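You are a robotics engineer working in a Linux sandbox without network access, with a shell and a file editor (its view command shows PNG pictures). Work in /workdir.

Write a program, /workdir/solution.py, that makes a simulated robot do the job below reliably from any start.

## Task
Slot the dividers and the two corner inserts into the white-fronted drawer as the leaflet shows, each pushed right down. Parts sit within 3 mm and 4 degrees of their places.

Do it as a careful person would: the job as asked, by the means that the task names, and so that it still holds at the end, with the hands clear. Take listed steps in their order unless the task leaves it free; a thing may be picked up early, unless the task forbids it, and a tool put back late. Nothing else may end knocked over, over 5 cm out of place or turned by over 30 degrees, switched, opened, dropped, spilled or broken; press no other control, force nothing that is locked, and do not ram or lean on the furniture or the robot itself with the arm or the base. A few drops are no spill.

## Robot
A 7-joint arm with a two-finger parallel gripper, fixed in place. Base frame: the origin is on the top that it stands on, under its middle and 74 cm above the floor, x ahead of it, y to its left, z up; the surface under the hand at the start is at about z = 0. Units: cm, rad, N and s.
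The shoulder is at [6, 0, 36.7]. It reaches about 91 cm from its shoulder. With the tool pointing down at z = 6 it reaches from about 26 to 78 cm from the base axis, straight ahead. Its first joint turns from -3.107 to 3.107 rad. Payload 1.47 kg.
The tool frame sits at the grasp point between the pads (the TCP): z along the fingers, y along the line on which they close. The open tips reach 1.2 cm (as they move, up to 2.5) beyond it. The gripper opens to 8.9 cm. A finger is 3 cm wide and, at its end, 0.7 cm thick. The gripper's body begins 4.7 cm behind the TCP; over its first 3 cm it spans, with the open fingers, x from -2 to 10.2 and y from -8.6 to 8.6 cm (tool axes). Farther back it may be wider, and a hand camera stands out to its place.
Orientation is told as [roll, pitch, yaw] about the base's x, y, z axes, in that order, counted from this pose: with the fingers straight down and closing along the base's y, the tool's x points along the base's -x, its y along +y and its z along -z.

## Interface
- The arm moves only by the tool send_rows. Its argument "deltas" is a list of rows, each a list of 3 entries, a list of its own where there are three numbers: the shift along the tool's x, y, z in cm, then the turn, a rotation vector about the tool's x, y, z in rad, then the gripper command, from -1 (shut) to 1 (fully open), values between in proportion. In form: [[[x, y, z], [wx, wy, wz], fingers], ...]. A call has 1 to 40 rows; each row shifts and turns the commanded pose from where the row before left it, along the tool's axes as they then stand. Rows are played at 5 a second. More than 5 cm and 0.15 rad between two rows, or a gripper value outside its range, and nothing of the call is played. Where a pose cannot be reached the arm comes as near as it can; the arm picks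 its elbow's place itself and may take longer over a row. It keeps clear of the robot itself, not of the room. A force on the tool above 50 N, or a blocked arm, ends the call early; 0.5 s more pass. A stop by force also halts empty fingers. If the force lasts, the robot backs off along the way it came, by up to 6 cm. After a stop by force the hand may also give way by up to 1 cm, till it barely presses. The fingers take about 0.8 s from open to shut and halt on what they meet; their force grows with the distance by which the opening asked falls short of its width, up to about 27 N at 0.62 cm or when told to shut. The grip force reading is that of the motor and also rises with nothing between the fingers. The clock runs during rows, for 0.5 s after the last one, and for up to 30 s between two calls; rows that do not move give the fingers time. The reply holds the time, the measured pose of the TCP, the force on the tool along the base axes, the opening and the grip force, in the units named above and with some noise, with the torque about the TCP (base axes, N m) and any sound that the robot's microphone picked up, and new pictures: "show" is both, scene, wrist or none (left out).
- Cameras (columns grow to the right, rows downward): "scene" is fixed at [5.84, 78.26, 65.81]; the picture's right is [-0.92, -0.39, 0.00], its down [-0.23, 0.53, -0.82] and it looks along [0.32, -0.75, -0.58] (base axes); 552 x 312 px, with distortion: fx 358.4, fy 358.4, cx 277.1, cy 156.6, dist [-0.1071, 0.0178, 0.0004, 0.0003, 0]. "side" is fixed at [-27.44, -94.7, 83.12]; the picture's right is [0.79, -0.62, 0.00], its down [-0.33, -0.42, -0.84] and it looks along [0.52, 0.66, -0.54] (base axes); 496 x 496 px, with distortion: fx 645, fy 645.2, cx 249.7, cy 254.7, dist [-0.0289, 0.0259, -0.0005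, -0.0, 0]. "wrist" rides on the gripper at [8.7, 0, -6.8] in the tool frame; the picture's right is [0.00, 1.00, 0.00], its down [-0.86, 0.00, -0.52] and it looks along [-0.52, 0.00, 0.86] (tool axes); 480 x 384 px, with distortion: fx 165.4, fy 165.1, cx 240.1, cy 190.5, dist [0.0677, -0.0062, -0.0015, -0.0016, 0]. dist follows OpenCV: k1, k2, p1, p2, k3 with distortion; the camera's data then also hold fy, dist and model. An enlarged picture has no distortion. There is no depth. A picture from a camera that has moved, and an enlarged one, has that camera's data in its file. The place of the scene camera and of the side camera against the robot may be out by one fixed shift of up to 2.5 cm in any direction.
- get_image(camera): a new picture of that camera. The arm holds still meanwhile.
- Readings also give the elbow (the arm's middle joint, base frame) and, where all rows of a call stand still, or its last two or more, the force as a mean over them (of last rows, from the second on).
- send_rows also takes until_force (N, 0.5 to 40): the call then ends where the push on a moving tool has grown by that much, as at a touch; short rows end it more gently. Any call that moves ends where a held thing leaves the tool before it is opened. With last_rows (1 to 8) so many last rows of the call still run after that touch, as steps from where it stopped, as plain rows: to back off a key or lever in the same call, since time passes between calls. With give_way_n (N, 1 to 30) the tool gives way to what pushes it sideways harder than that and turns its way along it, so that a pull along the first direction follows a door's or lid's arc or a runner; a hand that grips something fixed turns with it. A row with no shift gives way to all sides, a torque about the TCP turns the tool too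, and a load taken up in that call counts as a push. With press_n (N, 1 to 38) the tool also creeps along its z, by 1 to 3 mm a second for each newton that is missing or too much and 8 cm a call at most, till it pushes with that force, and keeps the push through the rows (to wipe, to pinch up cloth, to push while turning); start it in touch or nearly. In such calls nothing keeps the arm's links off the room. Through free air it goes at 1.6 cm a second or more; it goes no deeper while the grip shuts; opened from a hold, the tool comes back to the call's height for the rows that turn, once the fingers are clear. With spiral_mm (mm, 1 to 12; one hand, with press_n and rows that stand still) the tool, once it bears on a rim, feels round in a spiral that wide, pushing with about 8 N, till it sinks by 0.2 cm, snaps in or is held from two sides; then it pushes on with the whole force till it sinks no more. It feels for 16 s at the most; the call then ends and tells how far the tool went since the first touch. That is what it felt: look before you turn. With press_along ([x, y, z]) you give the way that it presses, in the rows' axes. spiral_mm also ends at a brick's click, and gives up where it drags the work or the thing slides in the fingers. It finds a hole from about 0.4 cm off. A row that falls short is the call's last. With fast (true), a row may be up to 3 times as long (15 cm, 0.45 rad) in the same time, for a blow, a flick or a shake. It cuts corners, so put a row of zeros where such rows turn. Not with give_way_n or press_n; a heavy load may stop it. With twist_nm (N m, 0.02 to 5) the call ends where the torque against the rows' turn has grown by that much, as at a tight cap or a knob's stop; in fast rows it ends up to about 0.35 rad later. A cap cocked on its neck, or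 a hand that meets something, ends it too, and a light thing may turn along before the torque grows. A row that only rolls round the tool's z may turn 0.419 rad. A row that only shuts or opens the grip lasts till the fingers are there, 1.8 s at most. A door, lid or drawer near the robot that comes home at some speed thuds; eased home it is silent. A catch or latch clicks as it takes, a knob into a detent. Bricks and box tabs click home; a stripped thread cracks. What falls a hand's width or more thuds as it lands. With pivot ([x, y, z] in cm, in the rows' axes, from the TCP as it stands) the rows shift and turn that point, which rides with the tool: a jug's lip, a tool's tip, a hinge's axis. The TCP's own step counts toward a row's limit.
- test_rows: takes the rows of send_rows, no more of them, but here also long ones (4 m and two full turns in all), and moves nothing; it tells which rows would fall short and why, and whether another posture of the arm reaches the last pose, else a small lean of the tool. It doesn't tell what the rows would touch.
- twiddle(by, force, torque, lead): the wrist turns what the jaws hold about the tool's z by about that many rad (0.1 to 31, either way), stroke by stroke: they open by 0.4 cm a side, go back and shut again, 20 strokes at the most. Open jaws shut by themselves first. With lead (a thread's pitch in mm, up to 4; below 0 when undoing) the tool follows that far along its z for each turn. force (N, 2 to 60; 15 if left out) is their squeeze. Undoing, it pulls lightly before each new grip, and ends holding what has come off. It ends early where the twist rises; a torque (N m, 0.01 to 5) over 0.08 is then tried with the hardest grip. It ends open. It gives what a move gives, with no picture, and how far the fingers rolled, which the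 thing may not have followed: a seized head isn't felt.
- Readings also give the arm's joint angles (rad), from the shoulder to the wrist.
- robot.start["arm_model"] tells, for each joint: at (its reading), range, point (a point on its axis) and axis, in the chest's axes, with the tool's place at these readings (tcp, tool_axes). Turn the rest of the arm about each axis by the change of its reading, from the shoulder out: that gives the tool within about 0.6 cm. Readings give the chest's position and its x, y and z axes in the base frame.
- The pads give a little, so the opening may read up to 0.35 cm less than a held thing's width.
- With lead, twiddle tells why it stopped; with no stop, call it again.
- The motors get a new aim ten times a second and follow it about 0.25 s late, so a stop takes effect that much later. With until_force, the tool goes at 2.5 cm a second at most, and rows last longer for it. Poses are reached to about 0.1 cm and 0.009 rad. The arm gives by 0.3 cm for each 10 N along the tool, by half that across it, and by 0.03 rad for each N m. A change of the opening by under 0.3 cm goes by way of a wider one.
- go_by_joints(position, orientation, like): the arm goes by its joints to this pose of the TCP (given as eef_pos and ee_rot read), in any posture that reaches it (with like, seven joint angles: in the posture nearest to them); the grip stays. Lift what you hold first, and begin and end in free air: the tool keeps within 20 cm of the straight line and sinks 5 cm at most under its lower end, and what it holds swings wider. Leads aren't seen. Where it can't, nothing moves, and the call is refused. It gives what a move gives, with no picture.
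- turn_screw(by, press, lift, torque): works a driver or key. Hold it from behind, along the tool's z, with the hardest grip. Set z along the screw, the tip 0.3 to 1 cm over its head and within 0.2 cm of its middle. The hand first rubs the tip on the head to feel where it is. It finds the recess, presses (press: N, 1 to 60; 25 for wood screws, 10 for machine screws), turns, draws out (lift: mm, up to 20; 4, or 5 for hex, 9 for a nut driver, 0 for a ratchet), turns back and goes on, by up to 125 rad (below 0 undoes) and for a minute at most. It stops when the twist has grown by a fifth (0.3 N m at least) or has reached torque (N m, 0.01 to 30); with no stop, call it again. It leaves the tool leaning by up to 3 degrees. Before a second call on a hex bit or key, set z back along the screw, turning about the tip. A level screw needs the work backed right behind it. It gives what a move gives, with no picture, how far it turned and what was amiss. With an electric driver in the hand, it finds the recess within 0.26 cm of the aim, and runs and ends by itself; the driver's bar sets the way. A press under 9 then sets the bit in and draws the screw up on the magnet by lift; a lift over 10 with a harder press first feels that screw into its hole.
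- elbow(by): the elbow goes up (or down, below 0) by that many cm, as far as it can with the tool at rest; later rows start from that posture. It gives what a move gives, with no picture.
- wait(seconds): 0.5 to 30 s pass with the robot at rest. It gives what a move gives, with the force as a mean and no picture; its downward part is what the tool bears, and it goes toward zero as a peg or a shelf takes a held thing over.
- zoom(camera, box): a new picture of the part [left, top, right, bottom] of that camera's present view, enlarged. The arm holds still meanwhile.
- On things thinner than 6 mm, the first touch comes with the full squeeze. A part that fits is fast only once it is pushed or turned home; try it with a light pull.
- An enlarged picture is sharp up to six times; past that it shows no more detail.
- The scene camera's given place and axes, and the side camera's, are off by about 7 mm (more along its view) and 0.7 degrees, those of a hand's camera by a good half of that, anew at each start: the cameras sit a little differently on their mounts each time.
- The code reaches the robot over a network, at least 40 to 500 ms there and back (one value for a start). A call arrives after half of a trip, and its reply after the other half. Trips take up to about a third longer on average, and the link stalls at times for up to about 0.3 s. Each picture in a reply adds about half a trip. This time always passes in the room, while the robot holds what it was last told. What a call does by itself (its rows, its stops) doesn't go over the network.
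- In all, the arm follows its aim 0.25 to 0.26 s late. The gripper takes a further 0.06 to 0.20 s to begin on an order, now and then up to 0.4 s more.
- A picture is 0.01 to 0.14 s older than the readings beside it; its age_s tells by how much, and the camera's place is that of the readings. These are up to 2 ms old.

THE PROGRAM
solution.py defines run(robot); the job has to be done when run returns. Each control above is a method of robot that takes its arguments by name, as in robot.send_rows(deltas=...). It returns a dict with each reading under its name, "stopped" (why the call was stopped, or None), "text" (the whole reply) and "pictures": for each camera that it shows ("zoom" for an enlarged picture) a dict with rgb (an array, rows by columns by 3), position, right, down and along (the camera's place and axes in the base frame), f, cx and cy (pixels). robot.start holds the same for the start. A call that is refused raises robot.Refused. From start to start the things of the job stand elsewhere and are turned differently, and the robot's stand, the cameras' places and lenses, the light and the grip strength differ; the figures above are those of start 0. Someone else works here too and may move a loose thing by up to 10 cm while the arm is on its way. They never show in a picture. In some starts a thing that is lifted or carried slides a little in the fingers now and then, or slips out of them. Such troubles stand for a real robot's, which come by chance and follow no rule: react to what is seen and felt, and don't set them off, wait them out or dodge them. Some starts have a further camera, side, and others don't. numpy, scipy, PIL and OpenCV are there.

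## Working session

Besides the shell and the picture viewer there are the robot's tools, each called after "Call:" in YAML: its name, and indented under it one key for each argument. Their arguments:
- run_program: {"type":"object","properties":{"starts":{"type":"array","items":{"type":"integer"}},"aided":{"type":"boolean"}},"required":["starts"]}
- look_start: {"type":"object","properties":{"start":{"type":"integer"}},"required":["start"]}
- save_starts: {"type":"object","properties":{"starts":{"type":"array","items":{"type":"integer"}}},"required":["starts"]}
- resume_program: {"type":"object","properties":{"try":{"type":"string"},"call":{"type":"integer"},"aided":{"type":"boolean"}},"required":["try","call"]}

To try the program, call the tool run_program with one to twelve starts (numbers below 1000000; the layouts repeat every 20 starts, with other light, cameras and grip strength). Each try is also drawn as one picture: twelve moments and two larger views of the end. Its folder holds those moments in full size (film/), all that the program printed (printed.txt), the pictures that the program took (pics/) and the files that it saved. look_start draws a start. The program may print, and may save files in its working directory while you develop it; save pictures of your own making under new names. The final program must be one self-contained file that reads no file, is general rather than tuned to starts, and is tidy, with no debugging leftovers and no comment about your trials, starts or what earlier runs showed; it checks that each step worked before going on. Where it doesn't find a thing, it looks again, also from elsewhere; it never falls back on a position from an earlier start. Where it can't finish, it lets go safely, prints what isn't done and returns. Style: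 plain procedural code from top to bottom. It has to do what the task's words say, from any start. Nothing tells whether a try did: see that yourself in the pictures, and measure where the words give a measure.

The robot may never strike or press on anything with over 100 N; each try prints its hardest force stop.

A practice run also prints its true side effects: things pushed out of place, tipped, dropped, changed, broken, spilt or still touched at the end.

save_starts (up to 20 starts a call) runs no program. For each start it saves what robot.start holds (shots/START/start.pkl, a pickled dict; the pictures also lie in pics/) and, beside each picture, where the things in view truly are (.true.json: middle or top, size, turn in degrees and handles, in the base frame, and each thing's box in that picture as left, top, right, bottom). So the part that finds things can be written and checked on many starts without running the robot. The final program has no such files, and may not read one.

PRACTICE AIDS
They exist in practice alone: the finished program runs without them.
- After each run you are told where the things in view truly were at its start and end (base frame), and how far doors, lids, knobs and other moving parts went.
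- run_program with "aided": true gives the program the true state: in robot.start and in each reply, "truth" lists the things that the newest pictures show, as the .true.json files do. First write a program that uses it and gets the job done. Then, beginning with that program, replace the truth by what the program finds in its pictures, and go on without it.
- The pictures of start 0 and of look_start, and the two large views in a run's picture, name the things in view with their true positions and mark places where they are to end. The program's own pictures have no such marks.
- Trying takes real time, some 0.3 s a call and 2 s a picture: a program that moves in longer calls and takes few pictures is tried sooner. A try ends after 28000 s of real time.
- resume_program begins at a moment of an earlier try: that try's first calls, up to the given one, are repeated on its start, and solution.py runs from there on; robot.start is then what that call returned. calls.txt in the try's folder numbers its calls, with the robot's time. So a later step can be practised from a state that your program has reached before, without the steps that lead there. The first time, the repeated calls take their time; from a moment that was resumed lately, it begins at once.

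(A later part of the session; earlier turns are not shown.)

```bash
cd /workdir && sed -n 860,1300p solution.py
```

```text
            if not go_by_joints(job, arm_state(job["arm"], posture[None])[0][0], posture):
                job["shunned"].append(posture)
                break
        else:
            break
    job["grip"] = grip_for(opening)
    move(job, [at_least(free_height(job), goal), goal], rest=3)
    return plan


def picture(job):
    return make_view(job["robot"].get_image(camera="wrist")["pictures"]["wrist"], job["reply"], job["mount"])


def closeup(job, view, spot, radius):
    """An enlarged picture of what the hand camera's present view shows around a spot."""
    pixel, depth = project(view, spot)
    size = np.array(view["image"].shape[1::-1])
    half = np.clip(view["f"][0] * radius / depth / size[1], 0.1, 0.4) * size
    corner = np.clip(pixel - half, 0, size - 1 - 2 * half)
    reply = job["robot"].zoom(camera="wrist", box=[int(edge) for edge in (*corner, *(corner + 2 * half))])
    return make_view(reply["pictures"]["zoom"], job["reply"], job["mount"])


def look(job, goal):
    travel(job, at_least(free_height(job), goal), OPEN)
    return picture(job)


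# ---------------------------------------------------------------- what is where

class Stuck(Exception):
    """The job can't go on."""


DRAWER_SLACK = [0.5, 0.5, 0, 0, 0, 0.03]  # how far the drawer may shift and turn between two looks
SURVEY = [  # places, yaws, pitches and rolls of the hand in the drawer's frame
    ([-2, -40, 19], 0, 0.3, 0), ([5, -26, 18], 0, 0.45, 0), ([0, -10, 17], 0, 0.15, -0.4),
    ([3, 0, 18], -PI / 2, 0.5, 0), ([3, 0, 18], PI / 2, 0.2, 0),
    ([0, 10, 17], 0, 0.15, 0.4), ([5, 26, 18], 0, 0.45, 0), ([-2, 40, 19], 0, 0.3, 0)]


def known(job, but=None):
    """The drawer and the parts whose places are known, as (pose, shape)."""
    return [(job["drawer"], SHAPES["drawer"])] + [
        (part["pose"], part["shape"]) for part in job["parts"] if part is not but and part["pose"] is not None]


def solids(things):
    return [(T, shape["boxes"]) for T, shape in things]


def block(T, shape):
    """A thing as a body to keep off, with a cup's hollow filled."""
    return T, np.array([box(-CUP / 2, CUP / 2)]) if shape["cup"] else shape["boxes"]


def racks(job):
    """The rails that the dividers stand between, as bodies."""
    rails = []
    for part in job["parts"]:
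        if not part["shape"]["cup"] and part["home"] is not None:
            a, _, h = part["shape"]["half"]
            pair = [box([-0.8 * a, 0.4 * side, -h], [0.8 * a, 1.2 * side, 1 - h]) for side in (-1, 1)]
            rails.append((part["home"], np.array(pair)))
    return rails


def ground(job):
    """The board and the table as a body."""
    return job["board"], np.array([box([-17.8, -44, -2], [16.2, 44, 0]), box([-60, -90, -20], [60, 90, -BOARD_TOP])])


def obstacles(job, but):
    """All that the hand must keep off, other than one part, as bodies."""
    tray = job["board"], np.array([box([-30, 45.8, -1], [30, 80, 5]), box([-30, 50, -1], [30, 80, 14])])
    leaflet = job["board"] @ pose([17.8, 0, -BOARD_TOP], 0.45 * Y), np.array([box([0, -22, 0], [8, 22, 30])])
    stand = np.eye(4), np.array([box([-20, -18, 0], [12, 18, 11]), box([-5, -8, 0], [13, 8, 45])])
    return [block(*thing) for thing in known(job, but)] + racks(job) + [ground(job), tray, leaflet, stand]


def standing(job, shape, place, yaw):
    """The pose of a part that stands on the board at a place."""
    return pose([place[0], place[1], job["board"][2, 3] + shape["half"][2]], yaw * Z)


def seats_of(job, part):
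    """The poses that a part may have in the drawer."""
    x, y, yaw = part["seat"]
    turns = [0] if part["kind"] in ("medium", "short") else [0, PI]
    return [job["drawer"] @ pose([x, y, FLOOR + part["shape"]["half"][2]], (yaw + turn) * Z) for turn in turns]


def move_drawer(job, T):
    """Note a new pose of the drawer, which takes the fitted parts along."""
    for part in job["parts"]:
        if part["fitted"]:
            part["pose"] = T @ inv(job["drawer"]) @ part["pose"]
    job["drawer"] = T


def overview(job, y):
    """Find the drawer in a picture from high above, looking from other places too if need be."""
    for shift in (0, -14, 14, -28):
        view = look(job, hand_pose([38, y + shift, 32], 0, 0.3))
        T, share = search_drawer(view, job["rng"])
        if share > 0.3:
            return view, pose([T[0, 3], T[1, 3], job["board"][2, 3]], yaw_of(T) * Z)
    raise Stuck("the drawer can't be found")


def find_drawer_again(job):
    """Bring the drawer's pose up to date, as it stands loose on the board."""
    move_drawer(job, overview(job, job["drawer"][1, 3])[1])


def survey_views(job):
    return [look(job, job["board"] @ hand_pose(*stop)) for stop in SURVEY]


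def survey(job):
    """Look the board over: find the drawer, correct the camera's mount by it, and find the parts."""
    go_by_joints(job, hand_pose([38, 0, 32], 0, 0.3), [0, -0.8, 0, 2.8, 0, 0.9, 0])
    view, job["board"] = overview(job, 0)
    views = [view] + survey_views(job)
    job["drawer"], share = fit_pose(views, SHAPES["drawer"], job["board"], [1, 1, 0.3, 0, 0, 0.05], [],
                                    [12, 8, 5, 3, 2, 1.5], [0.5, 0.5, 0.5, 0.01, 0.01, 0.01])
    if share < 0.5:
        raise Stuck("the drawer doesn't look as it should")
    job.update(board=job["drawer"], mount=inv(view["given"]) @ view["camera"], light=board_tones(views, job["drawer"]))
    for colour, breadth in (("orange", 1), ("walnut", 2), ("teal", 1), ("white", 1)):
        parts = [part for part in job["parts"] if part["shape"]["colour"] == colour]
        for part, T in zip(parts, find_standing(job, views, parts, breadth)[1]):
            part.update(pose=T, home=T, settled=T is not None)


def standing_fits(job, views, part):
    """The different places at which the views show a part standing, as (how well, pose), the best first."""
    fits = []
    for start in search_part(job, views, part, True):
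        if all(np.linalg.norm((start - T)[:3, 3]) > 1.5 for _, T in fits):
            T, share = refine(job, views, part, start, True)
            score = evidence(job, views, part, T)
            if score > 0.3 and share > 0.45:
                fits.append((score + share, T))
    return sorted(fits, key=lambda fit: -fit[0])


def find_standing(job, views, parts, breadth):
    """Find standing parts, each with those before it set aside. Gives how well they fit in all, and their poses.

    So many places are tried for the first, as two dividers in a line look much like a longer one.
    """
    if not parts:
        return 0, []
    outcomes = []
    for value, T in standing_fits(job, views, parts[0])[:breadth] or [(0, None)]:
        parts[0].update(pose=T, home=T)
        total, poses = find_standing(job, views, parts[1:], 1)
        outcomes.append((value + total, [T] + poses))
    parts[0].update(pose=None, home=None)
    return max(outcomes, key=lambda outcome: outcome[0])


def refine(job, views, part, T, level, reaches=(6, 4, 3, 2)):
    """Fit a part to the views from the pose T, if level as standing on the board. Also gives the share of edges."""
    slack = [0.5, 0.5, 0, 0, 0, 0.05] if level else [0.5, 0.5, 0.5, 0.2, 0.08, 0.08]
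    start = standing(job, part["shape"], T[:2, 3], yaw_of(T)) if level else T
    return fit_pose(views, part["shape"], start, slack, solids(known(job, part)) + racks(job), reaches)


def evidence(job, views, part, T):
    backdrops = [backdrop(job, view, part) for view in views]
    gaps = clearance(carry(T, part["shape"]["points"]), solids(known(job, part)) + racks(job) + [ground(job)], 3.0)
    return (part_score(views, backdrops, part["shape"], T[None], 1) - unrest(gaps[None]))[0]


def confirm(job, views, part):
    """Bring the pose of a standing part up to date. Tells whether the last of the views shows it there."""
    T, share = refine(job, views, part, part["pose"], True)
    score = evidence(job, views[-1:], part, T)
    part["settled"] = (share > 0.42 and score > 0.2) if part["shape"]["cup"] else (share > 0.52 and score > -0.45)
    if part["settled"]:
        part["pose"] = T
    return part["settled"]


def lookouts(job, spot):
    """Poses of the hand for looking at a spot from four sides."""
    middle = job["board"][1, 3]
    side = 1 if spot[1] < middle else -1
    for x, y, yaw in ((-4, 9, 0), (1, -10, 0), (-9, 3, -PI / 2), (10, -3, PI / 2)):
        y = np.clip(spot[1] + side * y, middle - 50, middle + 42)
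        x = np.clip(spot[0] + x, max((30 if yaw else 35) - 0.3 * abs(y), 24), 46)
        yield hand_pose([x, y, ALOFT + 1.5], side * yaw, 0.3)


def identify(job, part, views, closeups):
    """The pose that suits a part best, whichever way it lies, with the share of its edges found and its score."""
    shape = part["shape"]

    def polish(T, level=False):
        T, share = refine(job, closeups, part, refine(job, views, part, T, level, (3, 2))[0], level, (4, 3, 2))
        return T, share, evidence(job, views + closeups, part, T)

    def best(fits):
        return max(fits, key=lambda fit: fit[1] + 2 * fit[2])

    fit = best(polish(T) for upright, count in ((True, 2), (False, 4))
               for T in search_part(job, views, part, upright)[:count])
    turns = Rotation.create_group("O" if shape["cup"] else "D2").as_rotvec()
    fit = best([fit] + [polish(fit[0] @ pose(turn=turn)) for turn in turns])
    if tilt_of(fit[0]) < 0.2 and abs(fit[0][2, 3] - job["board"][2, 3] - shape["half"][2]) < 0.5:
        level = polish(fit[0], True)
        if level[1] > fit[1] - 0.06 and level[2] > fit[2] - 0.1:
            return level
    return fit


def check_neighbours(job, part, views):
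    """Bring the loose parts around a stray one up to date, as it may have knocked them."""
    points = carry(part["pose"], part["shape"]["points"])
    for other in job["parts"]:
        loose = other["seat"] is None and other["pose"] is not None
        if loose and clearance(points, [block(other["pose"], other["shape"])], 6.0).min() < 5:
            foot = pose(-other["shape"]["half"][2] * Z)
            starts = [other["pose"] @ foot @ pose(turn=lean * X) @ inv(foot) for lean in (0, -0.24, 0.24)]
            T, share = max((refine(job, views, other, T, False) for T in starts), key=lambda fit: fit[1])
            if share > 0.45 and np.linalg.norm((T - other["pose"])[:3, 3]) > 0.3:
                other.update(pose=T, settled=tilt_of(T) < 0.05)


def locate(job, part):
    """Find a part: where it stood, else around where it was last, else anywhere. Gives pictures of it."""
    spot = (job["aim"] if part["pose"] is None else part["pose"])[:3, 3]
    if part["settled"]:
        views = [look(job, next(lookouts(job, spot)))]
        if confirm(job, views, part):
            return views
    part["pose"], guesses = None, []
    for attempt in range(7):
        spot = np.array([spot[0], spot[1], min(spot[2], RIM)])
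        views, closeups = [], []
        for tool in lookouts(job, spot + job["rng"].uniform(-3, 3, 3) * (attempt > 0)):
            views.append(look(job, tool))
            closeups.append(closeup(job, views[-1], spot, min(part["shape"]["half"][0] + 4, 13)))
        T, share, score = identify(job, part, views, closeups)
        doubt = 0.03 * attempt
        sure = min(share, score) > 0.3 - doubt and share + score > 1 - 2.4 * doubt
        if sure and np.linalg.norm(T[:3, 3] - spot) < 4.5:
            part.update(pose=T, settled=tilt_of(T) < 0.001)
            check_neighbours(job, part, views + closeups)
            return views
        guesses.append(T)
        if score < 0.35 or attempt % 3 == 2:
            views += survey_views(job)
            guesses += [search_part(job, views, part, upright)[0] for upright in (True, False)]
            T = max(guesses, key=lambda T: evidence(job, views, part, T))
        spot = T[:3, 3]
    raise Stuck(f"the {part['kind']} part can't be found")


def check_drawer(job, view, held):
    """Bring the drawer's pose up to date by a picture from just above it. Tells whether the picture shows it."""
    bodies = solids(known(job)[1:] + [held])
    T, share = fit_pose([view], SHAPES["drawer"], job["drawer"], DRAWER_SLACK, bodies, [6, 3, 2, 1.5])
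    if share < 0.4:
        T = search_drawer(view, job["rng"])[0]
        T = pose([T[0, 3], T[1, 3], job["board"][2, 3]], yaw_of(T) * Z)
        T, share = fit_pose([view], SHAPES["drawer"], T, DRAWER_SLACK, bodies[-1:], [6, 3, 2, 1.5])
    if share > 0.4:
        move_drawer(job, T)
    return share > 0.4


# ---------------------------------------------------------------- planning
# A grasp holds "tool", the tool's pose in the part's frame as the fingers come round it, "held", the part's pose in
# the tool's frame once they have shut, and their "opening" and "width" before and after.

def room(tools, opening, bodies, stride=1):
    """The least gap between the hand and the bodies at each of the tool's poses."""
    return clearance(carry(np.array(tools), hand_points(opening)[::stride]), bodies).min(1)


def hand_fits(tools, opening, bodies, stride=1):
    """At which of the tool's poses the hand keeps off the bodies. Its tips may just touch what is under them."""
    return room(raised(np.array(tools), 0.2), opening, bodies, stride) > 0.17


def hover_over(tool):
    return at_least(ALOFT, backed(tool, 4.5))


def can_reach(tool, grasp, bodies):
    """Whether the hand has room to come to this pose of the tool, and to open and shut there."""
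    way = path_through(tool, [backed(tool, 4.5), hover_over(tool)], 1.0)
    return hand_fits([tool], grasp["width"], bodies).all() and hand_fits(way, grasp["opening"], bodies).all()


def fits_at(shape, T, bodies):
    return clearance(carry(raised(T, 0.2), shape["points"]), bodies).min() > 0.03


def usual_grasps(part):
    """Grasps by which a part can go straight into the drawer, the best first."""
    _, b, c = part["shape"]["half"]
    extra, depths = (1.8, (0.3, -0.9)) if part["shape"]["cup"] else (1.2, (0.7,))
    spots = [(x, 0, c - depth) for x in HANDLES[part["kind"]] for depth in depths]
    tools = [(rank, hand_pose(spot, yaw)) for rank, spot in enumerate(spots) for yaw in (0, PI)]
    return [dict(tool=tool, held=inv(tool), opening=2 * b + extra, width=2 * b, cost=rank) for rank, tool in tools]


def other_grasps(job, shape, T, count=150):
    """Grasps from all sides of a part that lies as in the pose T. The surer ones cost less."""
    rng, grasps = job["rng"], []
    for side in pose(turn=Rotation.create_group("O").as_rotvec()):
        a, b, c = np.round(np.abs(side[:3, :3].T) @ shape["half"], 2)
        up = np.clip((T @ side)[2, :3], -1, 1)
        if 2 * b > OPEN - 1.5 or up[2] < -0.15 or abs(up[1]) > (1 if b < 1 else 0.8):
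            continue
        for opening in np.minimum(2 * b + np.array([1.0, 1.8, 2.8]), OPEN):
            x = rng.uniform(-1, 1, count) * max(a - 1.0, 0.5)
            depth = np.exp(rng.uniform(np.log(0.45 if c < 1 else 1.2), np.log(3.0), count))
            pitch = np.arctan2(-up[0], abs(up[2]) + 0.1) * rng.choice([1, 1, 0.5, 0], count)
            pitch = np.clip(pitch + rng.normal(0, 0.45, count) * (rng.random(count) < 0.5), -0.85, 0.85)
            roll = np.clip(-np.arcsin(up[1]) * rng.choice([1, 1, 0.5, 0], count), -0.5, 0.5)
            inner = np.minimum(depth / 2, c)
            places = np.stack([x, 0 * x, c - inner], 1)
            advance = pose(np.outer(depth - inner + b * np.abs(np.sin(roll)) - tip_reach(2 * b), Z))
            tools = side @ hand_pose(places, 0, pitch, roll) @ advance
            held = inv(tools if c < 1 else side @ hand_pose(places, 0, pitch, 0) @ advance)
            play, slant = room(tools, opening, [block(np.eye(4), shape)], 3), slant_of(T @ tools)
            costs = (0.7 * slant ** 2 + 0.8 * abs(roll) + 0.04 * abs(x) + 0.08 * cramp(job["arm"], T @ tools)
                     - 0.6 * np.log(np.minimum(depth, 2.2)) - 0.8 * play)
            grasps += [dict(tool=tools[k], held=held[k], opening=opening, width=2 * b, cost=costs[k])
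                       for k in np.flatnonzero((play > 0.25) & (slant < 1.2))]
    return grasps


def sift(grasps, T, bodies):
    """The grasps of a part at the pose T for which, at a first look, the hand has room."""
    for key in ("width", "opening"):
        sizes, tools = np.array([grasp[key] for grasp in grasps]), np.array([grasp["tool"] for grasp in grasps])
        keep = np.zeros(len(grasps), bool)
        for size in set(sizes):
            keep[sizes == size] = hand_fits(T @ tools[sizes == size], size, bodies, 7)
        grasps = [grasp for grasp, fits in zip(grasps, keep) if fits]
    return grasps


def elsewhere(part, T):
    """Whether the pose T is another place for a part than its present one, or has another side up."""
    return part["pose"] is None or np.linalg.norm((T - part["pose"])[:3, 2:] * [3, 1]) > 1


def upright_places(job, part):
    """Other poses in which a part would stand ready to go into the drawer: a divider in a rack, a cup on the board."""
    shape, bodies = part["shape"], obstacles(job, part)
    homes = [other["home"] for other in job["parts"] if other["home"] is not None
             and not (shape["cup"] or other["shape"]["cup"]) and other["shape"]["half"][0] > shape["half"][0] - 3.1]
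    spots = [carry(job["board"], [x, y, 0]) for x in (-2, 8, -10) for y in (-39, 39)]
    places = ([turned(home, turn * Z) for home in homes for turn in (0, PI)]
              or [standing(job, shape, spot, yaw) for spot in spots for yaw in np.arange(4) * PI / 2])
    return [T for T in places if elsewhere(part, T) and fits_at(shape, T, bodies)
            and any(can_reach(T @ grasp["tool"], grasp, bodies) for grasp in usual_grasps(part))]


def resting_places(job, part):
    """Lists of poses to set a part down in: first upright, then such that further grasps can set it upright.

    Those are, for a cup, on its side, and for a divider, flat on a wall of the drawer or about to topple over.
    """
    shape, upright = part["shape"], upright_places(job, part)
    if shape["cup"]:
        lying = [raised(T, shape["half"][k] - shape["half"][2]) @ pose(turn=PI / 2 * axis)
                 for T in upright for k, axis in ((1, X), (0, Y))]
        return upright, [T for T in lying if T[:3, 2] @ unit(T[:3, 3]) < -0.5]
    walls = ((3.2, INNER_Y + 0.7, 0), (3.2, -INNER_Y - 0.7, 0), (INNER_X + 0.65, 0, PI / 2))
    on_wall = [job["drawer"] @ pose([x, y, RIM + THICK / 2], (yaw + turn) * Z) @ pose(turn=PI / 2 * X)
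               for x, y, yaw in walls for turn in (0, PI)]
    on_wall = [T for T in on_wall if elsewhere(part, T)]
    onward = [choose(job, part, T, regrasps(job, part, T, other_grasps(job, shape, T), upright), 3) for T in on_wall]
    costs = [option["cost"] + option["effort"] if option else np.inf for option in onward]
    on_wall = [T @ pose(turn=turn * Z) for T, cost in zip(on_wall, costs) for turn in (0, PI)
               if cost < min(costs) + 0.5]
    spots = ((-0.8, 25, 1), (-0.8, 28, 1), (-0.8, 34, -1), (-7, 34, -1), (-7, 37, -1))
    toppling = [job["board"] @ pose([x, side * y, 2.9], 2.25 * side * way * X)
                for side in (-1, 1) for x, y, way in spots]
    return upright, on_wall, toppling


def missed(part, tool):
    """Whether the hand has twice failed to move the part from about this pose."""
    near = 0.7 * len(part["misses"])
    return sum(np.linalg.norm((tool - T)[:3, 3]) < near and tool[:3, 2] @ T[:3, 2] > 0.97 for T in part["misses"]) > 1


def can_set_down(shape, grasp, end, bodies):
    tool = end @ inv(grasp["held"])
    return slant_of(tool) < 1.0 and fits_at(shape, end, bodies) and can_reach(tool, grasp, bodies)


def carry_plans(shape, grasp, start, end, spare=0.0):
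    """Lists of the tool's poses that take a part from start up, turn it, and take it across and down to the end."""
    grip, reach = inv(grasp["held"]), shape["half"][0]
    spot = [np.clip(start[0, 3], 15 + reach, 55 - reach), start[1, 3], 0]
    first, second = (pose(spot - T[:3, 3]) @ T for T in (start, end))
    points = np.vstack([shape["points"], carry(grip, hand_points(grasp["width"]))])
    plans = []
    for way in ways(first, second):
        path = np.array(path_through(raised(start, -start[2, 3]), [first, *way, raised(end, -end[2, 3])], 3.0))
        height = max(CARRY_HEIGHT + spare - carry(path, points)[..., 2].min(), start[2, 3] + 1.5)
        plans.append([start @ grip, *(raised(path, height) @ grip), end @ grip])
    return plans


def choose(job, part, T, pairs, count=10):
    """Of pairs of a grasp of a part at T and a pose to take it to, the first that is easy for the arm."""
    options = []
    for grasp, end in islice(pairs, count):
        plans = carry_plans(part["shape"], grasp, T, end)
        cost = plan_route(job, hover_over(T @ grasp["tool"]), plans)[2]
        if cost < 2:
            options.append(dict(grasp, end=end, plans=plans, effort=cost))
        if cost < 0.5:
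            break
    return min(options, key=lambda option: option["effort"], default=None)


def insertions(job, part):
    """Pairs of a grasp and a seat for a part that is about upright."""
    T, bodies = part["pose"], obstacles(job, part)
    for grasp in sorted(usual_grasps(part), key=lambda grasp: grasp["cost"] + 0.1 * abs(yaw_of(T @ grasp["tool"]))):
        if tilt_of(T) < 0.45 and can_reach(T @ grasp["tool"], grasp, bodies) and not missed(part, T @ grasp["tool"]):
            inward = (job["drawer"] - seats_of(job, part)[0])[:3, 3] if part["shape"]["cup"] else X + 0.1 * Y
            yield grasp, max(seats_of(job, part), key=lambda seat: (seat @ grasp["tool"])[:3, 0] @ inward)


def regrasps(job, part, T, grasps, ends):
    """Pairs of one of the grasps of a part at the pose T, and one of the ends that it can be set down in.
```

```bash
cd /workdir && sed -n 1300,1731p solution.py
```

```text
    The first pair has the nearest end. Later ones spread over the others, which the arm may reach more easily.
    """
    bodies, ends = obstacles(job, part), np.reshape(ends, (-1, 4, 4))
    grasps = [grasp for grasp in grasps if not missed(part, T @ grasp["tool"])]
    slants = np.array([slant_of(ends @ inv(grasp["held"])).min(initial=PI) for grasp in grasps])
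    grasps = [grasps[k] for k in np.argsort([grasp["cost"] for grasp in grasps] + 0.7 * slants ** 2) if slants[k] < 1.0]
    uses = np.zeros(len(ends))
    for grasp in sift(grasps, T, bodies)[:60]:
        if can_reach(T @ grasp["tool"], grasp, bodies):
            costs = [np.linalg.norm((end - T)[:3, 3]) + 5 * abs(yaw_of(end @ inv(grasp["held"]))) for end in ends]
            for k in np.argsort(costs + 100 * uses):
                if can_set_down(part["shape"], grasp, ends[k], bodies):
                    uses[k] += 1
                    yield grasp, ends[k]
                    break


def plan_regrasp(job, part, T, grasps, places):
    """A way to move a part from the pose T to one of its resting places, if there is one."""
    for ends in places[:3 if tilt_of(T) > 2 else 2]:
        if option := choose(job, part, T, regrasps(job, part, T, grasps, ends)):
            return option
    return None


def handier_twin(job, part):
    """A part of the same kind that can go into the drawer first, with this one lying neither in its way nor on it."""
    points = carry(part["pose"], part["shape"]["points"])
    inside = job["drawer"], np.array([box([-INNER_X - 0.8, -INNER_Y - 0.8, 0], [INNER_X + 0.8, INNER_Y + 0.8, 40])])
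    for twin in job["parts"]:
        if twin["kind"] == part["kind"] and twin["seat"] is None and twin["settled"]:
            a, b, c = twin["shape"]["half"]
            above = twin["pose"], np.array([box([-a, -b, c - 0.3], [a, b, 40])])
            bodies = obstacles(job, twin)
            free = any(can_reach(twin["pose"] @ grasp["tool"], grasp, bodies) for grasp in usual_grasps(twin))
            if free and clearance(points, [inside, above]).min() > 0:
                return twin
    return None


def pushes(job, shape, T, way, count=8000):
    """Poses of the shut hand just behind a part that is to slide along a way, the surer ones first."""
    rng, heading = job["rng"], pose(T[:3, 3], np.arctan2(way[1], way[0]) * Z)
    points = carry(inv(heading) @ T, shape["points"])
    rear = points[points[:, 0] < points[:, 0].min() + 2.5]
    quarters = rng.integers(4, size=count)
    tips = rng.uniform(rear.min(0) - [0, 1.6, 0.8], rear.max(0) + [0, 1.6, -0.3], (count, 3))
    tips[:, 0] = rear[:, 0].min() - np.where(quarters % 2, 0.75, 1.55) - rng.uniform(0.3, 1.0, count)
    pitch, roll = rng.normal(0, 0.3, (2, count)) * (rng.random((2, count)) < 0.4)
    tools = backed(hand_pose(tips, quarters * PI / 2, pitch, roll), tip_reach(0))
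    before, later = (clearance(carry(inv(pose(ahead * X) @ tools), rear), [(np.eye(4), hand_boxes(0))]).min(1)
                     for ahead in (0, 1.5))
    costs = (0.3 * (abs(tips[:, 1]) + tips[:, 2] + cramp(job["arm"], heading @ tools))
             + abs(pitch) + abs(roll) + 2 * later)
    return heading @ tools[[k for k in np.argsort(costs) if before[k] > 0.35 and later[k] < -0.3]]


def perches(job, shape, T, way, count=600):
    """Poses of the shut hand with its tips on top of a part that is to be dragged along a way, the surer ones first."""
    rng, points = job["rng"], carry(T, cover_boxes(shape["boxes"], 0.4))
    spots = (points[rng.integers(len(points), size=count)] + rng.normal(0, 0.5, (count, 3))) * [1, 1, 0]
    tools = hand_pose(spots, np.arctan2(way[1], way[0]) + rng.integers(4, size=count) * PI / 2)
    heights = points[:, 2] * np.all(np.abs(carry(inv(tools), points)[..., :2]) < [1.5, 0.7], -1)
    tops = heights.max(1)
    touching = (heights > tops[:, None] - 0.3).sum(1) * (tops > 0)
    tools[:, 2, 3] = tops + tip_reach(0)
    costs = 0.2 * np.linalg.norm((spots - T[:3, 3])[:, :2], axis=1) - np.log(touching + 1) - 1.5 * tops
    return tools[[k for k in np.argsort(costs) if touching[k] > 3]]


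def is_flat(part):
    return abs(part["pose"][2, 1]) > 0.9 and not part["shape"]["cup"]


def slides(job, part):
    """Shifts by which a part can slide, the shorter ones first, each with the pose that it would then have.

    A divider that lies flat may climb onto the rails on its way.
    """
    shape, T, bodies = part["shape"], part["pose"], obstacles(job, part)
    level = turned(T, np.cross(T[:3, 1] * np.sign(T[2, 1]), Z))
    angles = [yaw + k * PI / 2 for yaw in (yaw_of(job["drawer"]), yaw_of(T)) for k in range(4)]
    angles = angles[:4] if abs(np.sin(2 * (angles[4] - angles[0]))) < 0.05 else angles
    for distance in (*np.arange(2, 8), *np.arange(8, 20, 1.5)):
        for angle in angles:
            way = np.array([np.cos(angle), np.sin(angle), 0])
            path = pose(np.outer(np.arange(0, distance + 0.1, 0.5), way))
            path[:, 2, 3] = 0.1 + np.minimum(np.arange(len(path)) * 0.12, 0.9) * is_flat(part)
            clashes = (clearance(carry(path @ T, shape["points"]), bodies) < -0.05).sum(1)
            ends = [pose(distance * way) @ T]
            if is_flat(part):
                ends[:0] = [pose(distance * way + (job["board"] - T)[2, 3] * Z + z * Z) @ level for z in (0.3, 1.3)]
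            x, y, _ = (inv(job["board"]) @ ends[0])[:3, 3]
            if clashes.max() <= clashes[0] + 2 and abs(x + 0.8) < 16.5 and abs(y) < 42:
                yield distance * way, next((end for end in ends if fits_at(shape, end, bodies)), ends[-1])


def plan_stroke(job, part, shift, drag):
    """Where to put the shut fingers to drag a part by a shift, or else to push it, if they have room."""
    shape, T, bodies, way = part["shape"], part["pose"], obstacles(job, part), unit(shift)
    tools, shift = (perches(job, shape, T, way), shift) if drag else (pushes(job, shape, T, way), shift + 0.7 * way)
    for tool in tools[hand_fits(tools, 0, bodies, 3)][:30] if len(tools) else []:
        stroke = path_through(hover_over(tool), [backed(tool, 4.5), tool, pose(shift) @ tool], 1.0)
        free = not missed(part, tool) and hand_fits(stroke, 0, bodies).all()
        if free and plan_route(job, stroke[0], [stroke])[2] < 1:
            return dict(tool=tool, shift=shift, drag=drag)
    return None


def plan_shove(job, part, grasps, places):
    """A stroke that slides a part to where it can be grasped, else one that tips it over, else any that moves it."""
    T, options, tried = part["pose"], list(slides(job, part)), []
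    means = (True, False) if is_flat(part) else (False,)
    for shift, end in options:
        if all(unit(shift) @ way < 0.999 for way in tried) and plan_regrasp(job, part, end, grasps, places):
            tried.append(unit(shift))
            if stroke := next(filter(None, (plan_stroke(job, part, shift, drag) for drag in means)), None):
                return stroke
    shifts = [shift for shift, _ in options[:14]]
    tries = [(4 * unit(shift), True) for shift in shifts[:4]
             if abs(unit(shift) @ T[:3, 1]) > 0.9 and not part["shape"]["cup"]]
    tries += [(shift, drag) for shift in job["rng"].permutation(shifts) for drag in means]
    return next(filter(None, (plan_stroke(job, part, *each) for each in tries)), None)


# ---------------------------------------------------------------- taking and placing

def holding(job, grasp):
    return 0.8 * grasp["width"] - 0.25 < job["reply"]["opening"] < grasp["width"] + 0.35


def grip_and_lift(job, grasp):
    """Shut the fingers and lift a little, so that a part held askew can swing square. Tells whether it is held."""
    start = job["aim"]
    set_grip(job, 0)
    for height in (1.5, 3.5, 6):
        if job["reply"]["opening"] < 0.25 or not feel(job, raised(start, height), 15, 0.5) or holding(job, grasp):
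            break
    if holding(job, grasp):
        return True
    if job["reply"]["opening"] > 0.25:
        feel(job, start, 4, 0.5)
    release(job, grasp["opening"])
    return False


def pick_up(job, part, option, views):
    """Take a part and carry it to over its new place. Tells whether the hand is there with it."""
    path = travel(job, hover_over(part["pose"] @ option["tool"]), OPEN if part["shape"]["cup"] else option["opening"],
                  option["plans"])
    if part["settled"] and not confirm(job, views + [picture(job)], part):
        return False
    tool, part["settled"] = part["pose"] @ option["tool"], False
    part["misses"].append(tool)
    job["grip"] = grip_for(option["opening"])
    if not feel(job, backed(tool, 4.5), 6, 0.5):
        return False
    feel(job, tool, 4, 0.5)
    miss = (inv(tool) @ tool_of(job["reply"]))[:3, 3]
    if np.linalg.norm(miss) > 0.6:
        move(job, [backed(tool, 4.5)], 2, rest=0)
        return False
    option["held"] = pose(-miss * [1, 0, 1]) @ option["held"]
    if not grip_and_lift(job, option):
        return False
    part["misses"].clear()
    return haul(job, part, option, [raised(job["aim"], path[1][2, 3] - job["aim"][2, 3]), *path[1:-1]])


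def haul(job, part, grasp, path):
    """Carry the held part along a path. Where the arm can't, take it back. Tells whether it got there."""
    start, ahead = job["aim"], path
    for _ in range(2):
        arrived = move(job, ahead, rest=3)
        if arrived or job["reply"]["stopped"] or not holding(job, grasp):
            break
        job["reply"] = job["robot"].elbow(by=10)
        ahead = ahead[np.argmin([np.abs(goal - job["aim"]).sum() for goal in ahead]):]
    unfold(job)
    part["pose"] = job["aim"] @ grasp["held"]
    if not holding(job, grasp):
        return False
    if not arrived:
        move(job, path[np.argmin([np.abs(goal - job["aim"]).sum() for goal in path])::-1])
        set_down(job, part, grasp, raised(start, -1.5) @ grasp["held"])
    return arrived


def release(job, opening):
    set_grip(job, opening)
    move(job, [backed(job["aim"], 4.5)], 2, rest=0)


def set_down(job, part, grasp, end):
    """Lower the held part till it rests at about the pose end, and let it go."""
    goal = end @ inv(grasp["held"])
    if creep(job, raised(goal, 1.8), 5):
        feel(job, raised(goal, -1.5), 5, 0.3)
    release(job, grasp["opening"])
    part["pose"] = end


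def put_aside(job, part, grasp):
    """Stand the held part on the board again. It is carried high, as it may hang crooked."""
    move(job, [raised(job["aim"], 2)])
    start, bodies = job["aim"] @ grasp["held"], obstacles(job, part)
    ends = [end for end in upright_places(job, part) if can_set_down(part["shape"], grasp, end, bodies)]
    if not ends:
        raise Stuck(f"there is no room to put the {part['kind']} part down")
    angles = np.array([job["reply"]["joint angles"]])
    end, path = min(((end, plan) for end in ends for plan in carry_plans(part["shape"], grasp, start, end, 4)),
                    key=lambda pair: effort(job["arm"], angles, pair[1])[0] + 0.01 * len(pair[1]))
    if haul(job, part, grasp, path[1:-1]):
        set_down(job, part, grasp, end)


def shove(job, part, tool, shift, drag):
    """Move a part with the fingertips: bear lightly on its top and drag it, or push it from behind."""
    travel(job, hover_over(tool), 0, [[tool, pose(shift) @ tool]])
    unfold(job)
    part["misses"].append(tool)
    if feel(job, backed(tool, 4.5), 6, 0.5):
        free = feel(job, backed(tool, -1.4 if drag else 0), 2.5, 0.3)
        start = job["aim"]
        if drag and not free and height_over(job, tool) < 0.6:
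            move(job, [pose(shift) @ start], 0.3, press_n=3)
        elif free and not drag:
            feel(job, pose(shift) @ start, 4, 0.3)
            move(job, [pose(-0.4 * unit(shift)) @ job["aim"]], rest=0)
        part["pose"] = pose((job["aim"] - start)[:3, 3]) @ part["pose"]
        move(job, [backed(job["aim"], 4.5)], 2, rest=0)
    part["settled"] = False
    find_drawer_again(job)


def aim_at_seat(job, part, option):
    """With the part held over the drawer, see where both now are. Gives the tool's pose for the part right down."""
    shape, seat = part["shape"], inv(job["drawer"]) @ option["end"]
    for _ in range(3):
        view = picture(job)
        T, part["pose"] = view["tool"] @ option["held"], None
        if not check_drawer(job, view, (T, shape)):
            return None
        if shape["cup"]:
            unmoved = fit_pose([view], shape, T, [0.1, 0, 0.1, 0, 0.01, 0], [], [3, 2])[1]
            T, share = max((fit_pose([view], shape, T @ pose(slid * X), [0.3, 0, 0.3, 0, 0.05, 0], [], [10, 6, 3, 2])
                            for slid in (0, -1, 1, -2, 2, -3, 3)), key=lambda fit: fit[1])
            if share > max(0.4, unmoved + 0.15):
                option["held"] = inv(view["tool"]) @ T
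        goal = job["drawer"] @ seat @ inv(option["held"])
        if np.linalg.norm((goal - job["aim"])[:2, 3]) < 1.5:
            return goal
        move(job, [raised(goal, height_over(job, goal))], rest=3)
    return None


def sink(job, grasp, goal, forces, step):
    """Lower the held part toward the tool's pose goal, harder if it rubs. Gives how far above that it ends."""
    for force in forces:
        if not holding(job, grasp) or feel(job, goal, force, step) or height_over(job, goal) < 0.3:
            break
    return height_over(job, goal)


def lower_in(job, part, grasp, goal):
    """Feed the held part into the drawer, toward the tool's pose goal. Tells whether it went in.

    It may have slid in the fingers. So it is tried a little to either side where it catches, and
    it counts as in once it is lower than a divider that has missed its notches could be.
    """
    mouth = clear = RIM - FLOOR
    lowest = tip_reach(grasp["width"]) + 0.4 - grasp["tool"][2, 3] + CUP[2] / 2 if part["shape"]["cup"] else -0.1
    for shift in (0, 0.25, -0.25, 0.5, -0.5):
        aim = goal @ pose(shift * X)
        creep(job, raised(aim, clear + 0.4), 2)
        inside = (sink(job, grasp, raised(aim, mouth - 1.8), (2.5, 5), 0.2) < 0.4
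                  and sink(job, grasp, raised(aim, lowest), (4, 8), 0.4) < HEIGHT / 2 - 0.15)
        if inside or not holding(job, grasp):
            return inside
        clear = max(clear, height_over(job, aim))
        move(job, [raised(aim, clear + 0.8)], 1)
    return False


def pressing_pose(part, yaw):
    """The tool's pose and opening with the fingertips on a part that is right down in its seat."""
    shape = part["shape"]
    opening = 4.0 if shape["cup"] else 0.0
    place = carry(part["pose"], [HANDLES[part["kind"]][0], 0, shape["half"][2] + tip_reach(opening)])
    return hand_pose(place, yaw), opening


def centre_cup(job, part):
    """With the fingertips on a cup's rim, slide it against the drawer's side, then back by half its play."""
    outward, start = job["drawer"][:3, 1] * np.sign(part["seat"][1]), job["aim"]
    move(job, [pose(shift * outward) @ start for shift in (0, 0, 0, 0.65, 0.65, 0.65, 0.3)], 0.1, press_n=3)


def press_home(job, part, yaw):
    """Push a part in its seat right down with the fingertips, and note whether it then is as low as it should be."""
    top, opening = pressing_pose(part, yaw)
    set_grip(job, opening)
    move(job, [raised(top, height_over(job, top))], 1, rest=0)
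    for force in (8, 8, 15):
        feel(job, raised(top, -0.6), force, 0.4)
        height = height_over(job, top)
        if height < 0.2:
            break
    part.update(fitted=-0.35 < height < 0.2, settled=False)
    if part["fitted"] and part["shape"]["cup"]:
        centre_cup(job, part)
    move(job, [raised(job["aim"], 5)], 2.5, rest=0)


def insert(job, part, option):
    """Put the part that is held over the drawer into its seat, or else back on the board."""
    goal = aim_at_seat(job, part, option)
    if goal is not None and lower_in(job, part, option, goal):
        set_grip(job, option["width"] + (0.8 if part["shape"]["cup"] else 1.2))
        move(job, [raised(job["aim"], 3 if part["shape"]["cup"] else 4.5)], 2.5, rest=0)
        part["pose"] = goal @ option["held"]
        press_home(job, part, yaw_of(goal))
    elif holding(job, option):
        put_aside(job, part, option)
        if goal is None:
            find_drawer_again(job)


def seat_around(job, part):
    """The seat that a part is already partly in, if any."""
    for seat in seats_of(job, part):
        gap = inv(seat) @ part["pose"]
        if np.linalg.norm(gap[:2, 3]) < 0.8 and gap[2, 3] < RIM - FLOOR - 1 and np.linalg.norm(turn_of(gap)) < 0.2:
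            return seat
    return None


def press_again(job, part, seat):
    """Bring the hand from elsewhere to a part that is in its seat, and push the part right down."""
    part["pose"] = seat
    yaw = yaw_of(seat) + PI * (seat[:3, 0] @ ((job["drawer"] - seat)[:3, 3] + X) < 0)
    top, opening = pressing_pose(part, yaw)
    travel(job, raised(top, 7), opening, [[top]])
    unfold(job)
    press_home(job, part, yaw)


def rearrange(job, part, views):
    """Take one step toward standing up a part that can't go into the drawer as it lies.

    Gives the part to go on with: a twin takes over its seat where that makes room around it.
    """
    grasps, places = other_grasps(job, part["shape"], part["pose"]), resting_places(job, part)
    if option := plan_regrasp(job, part, part["pose"], grasps, places):
        if pick_up(job, part, option, views):
            set_down(job, part, option, option["end"])
    elif twin := handier_twin(job, part):
        twin["seat"], part["seat"] = part["seat"], None
        return twin
    elif option := plan_shove(job, part, grasps, places):
        shove(job, part, **option)
    else:
        part.update(settled=False, misses=[])
    return part


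def fit_part(job, part):
    """Look where the part is and take the next step toward its seat, until it is right down in it."""
    pressed = False
    for _ in range(24):
        views = locate(job, part)
        seat = None if pressed else seat_around(job, part)
        pressed = seat is not None
        if pressed:
            press_again(job, part, seat)
        elif option := choose(job, part, part["pose"], insertions(job, part)):
            if pick_up(job, part, option, views):
                insert(job, part, option)
        else:
            part = rearrange(job, part, views)
        if part["fitted"]:
            return
    raise Stuck(f"the {part['kind']} part can't be brought into its place")


def next_part(job, kind):
    """Of the parts of a kind that have no seat yet, the one nearest the drawer."""
    loose = [part for part in job["parts"] if part["kind"] == kind and part["seat"] is None]
    return min(loose, key=lambda part: np.inf if part["pose"] is None else abs((part["pose"] - job["drawer"])[1, 3]))


def inspect(job):
    """Look at the filled drawer. Feel for each part that doesn't seem right down, and fit it anew if need be."""
    views = [look(job, job["drawer"] @ hand_pose([x, y, 18], 0, 0.4)) for x, y in ((-3, 9), (3, 4), (3, -4), (-3, -9))]
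    T, share = fit_pose(views, SHAPES["drawer"], job["drawer"], DRAWER_SLACK, solids(known(job)[1:]), [6, 3, 2])
    if share > 0.4:
        move_drawer(job, T)
    for part in job["parts"]:
        seat = min(seats_of(job, part), key=lambda seat: np.abs(seat - part["pose"]).sum())
        T, share = refine(job, views, part, seat, False)
        rise = (carry(T, part["shape"]["points"]) - carry(seat, part["shape"]["points"]))[:, 2].max()
        if share < 0.25 or rise > 0.3:
            press_again(job, part, seat)
            if not part["fitted"]:
                fit_part(job, part)


def withdraw(job):
    """Lower what the hand may still hold till it rests, let go, and lift the hand clear."""
    if job["grip"] == -1 and job["reply"]["opening"] > 0.25:
        feel(job, raised(job["aim"], BOARD_TOP + 2 - job["aim"][2, 3]), 4)
        release(job, job["reply"]["opening"] + 1.2)
    move(job, [at_least(free_height(job) + 8, job["aim"])])


def run(robot):
    parts = [dict(kind=kind, shape=SHAPES[kind], pose=None, home=None, seat=None, settled=False, fitted=False,
                  misses=[]) for kind, *_ in LEAFLET]
    job = dict(robot=robot, reply=robot.start, aim=tool_of(robot.start), grip=1.0, arm=arm_model(robot.start),
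               parts=parts, mount=np.eye(4), board=pose(BOARD_TOP * Z), rng=np.random.default_rng(0), shunned=[])
    try:
        survey(job)
        for kind, *seat in LEAFLET:
            part = next_part(job, kind)
            part["seat"] = seat
            fit_part(job, part)
        inspect(job)
    except (Stuck, robot.Refused) as reason:
        left = ", ".join(part["kind"] for part in parts if not part["fitted"])
        print(f"Stopped: {reason}. Not fitted: {left or 'none'}.")
    withdraw(job)
```

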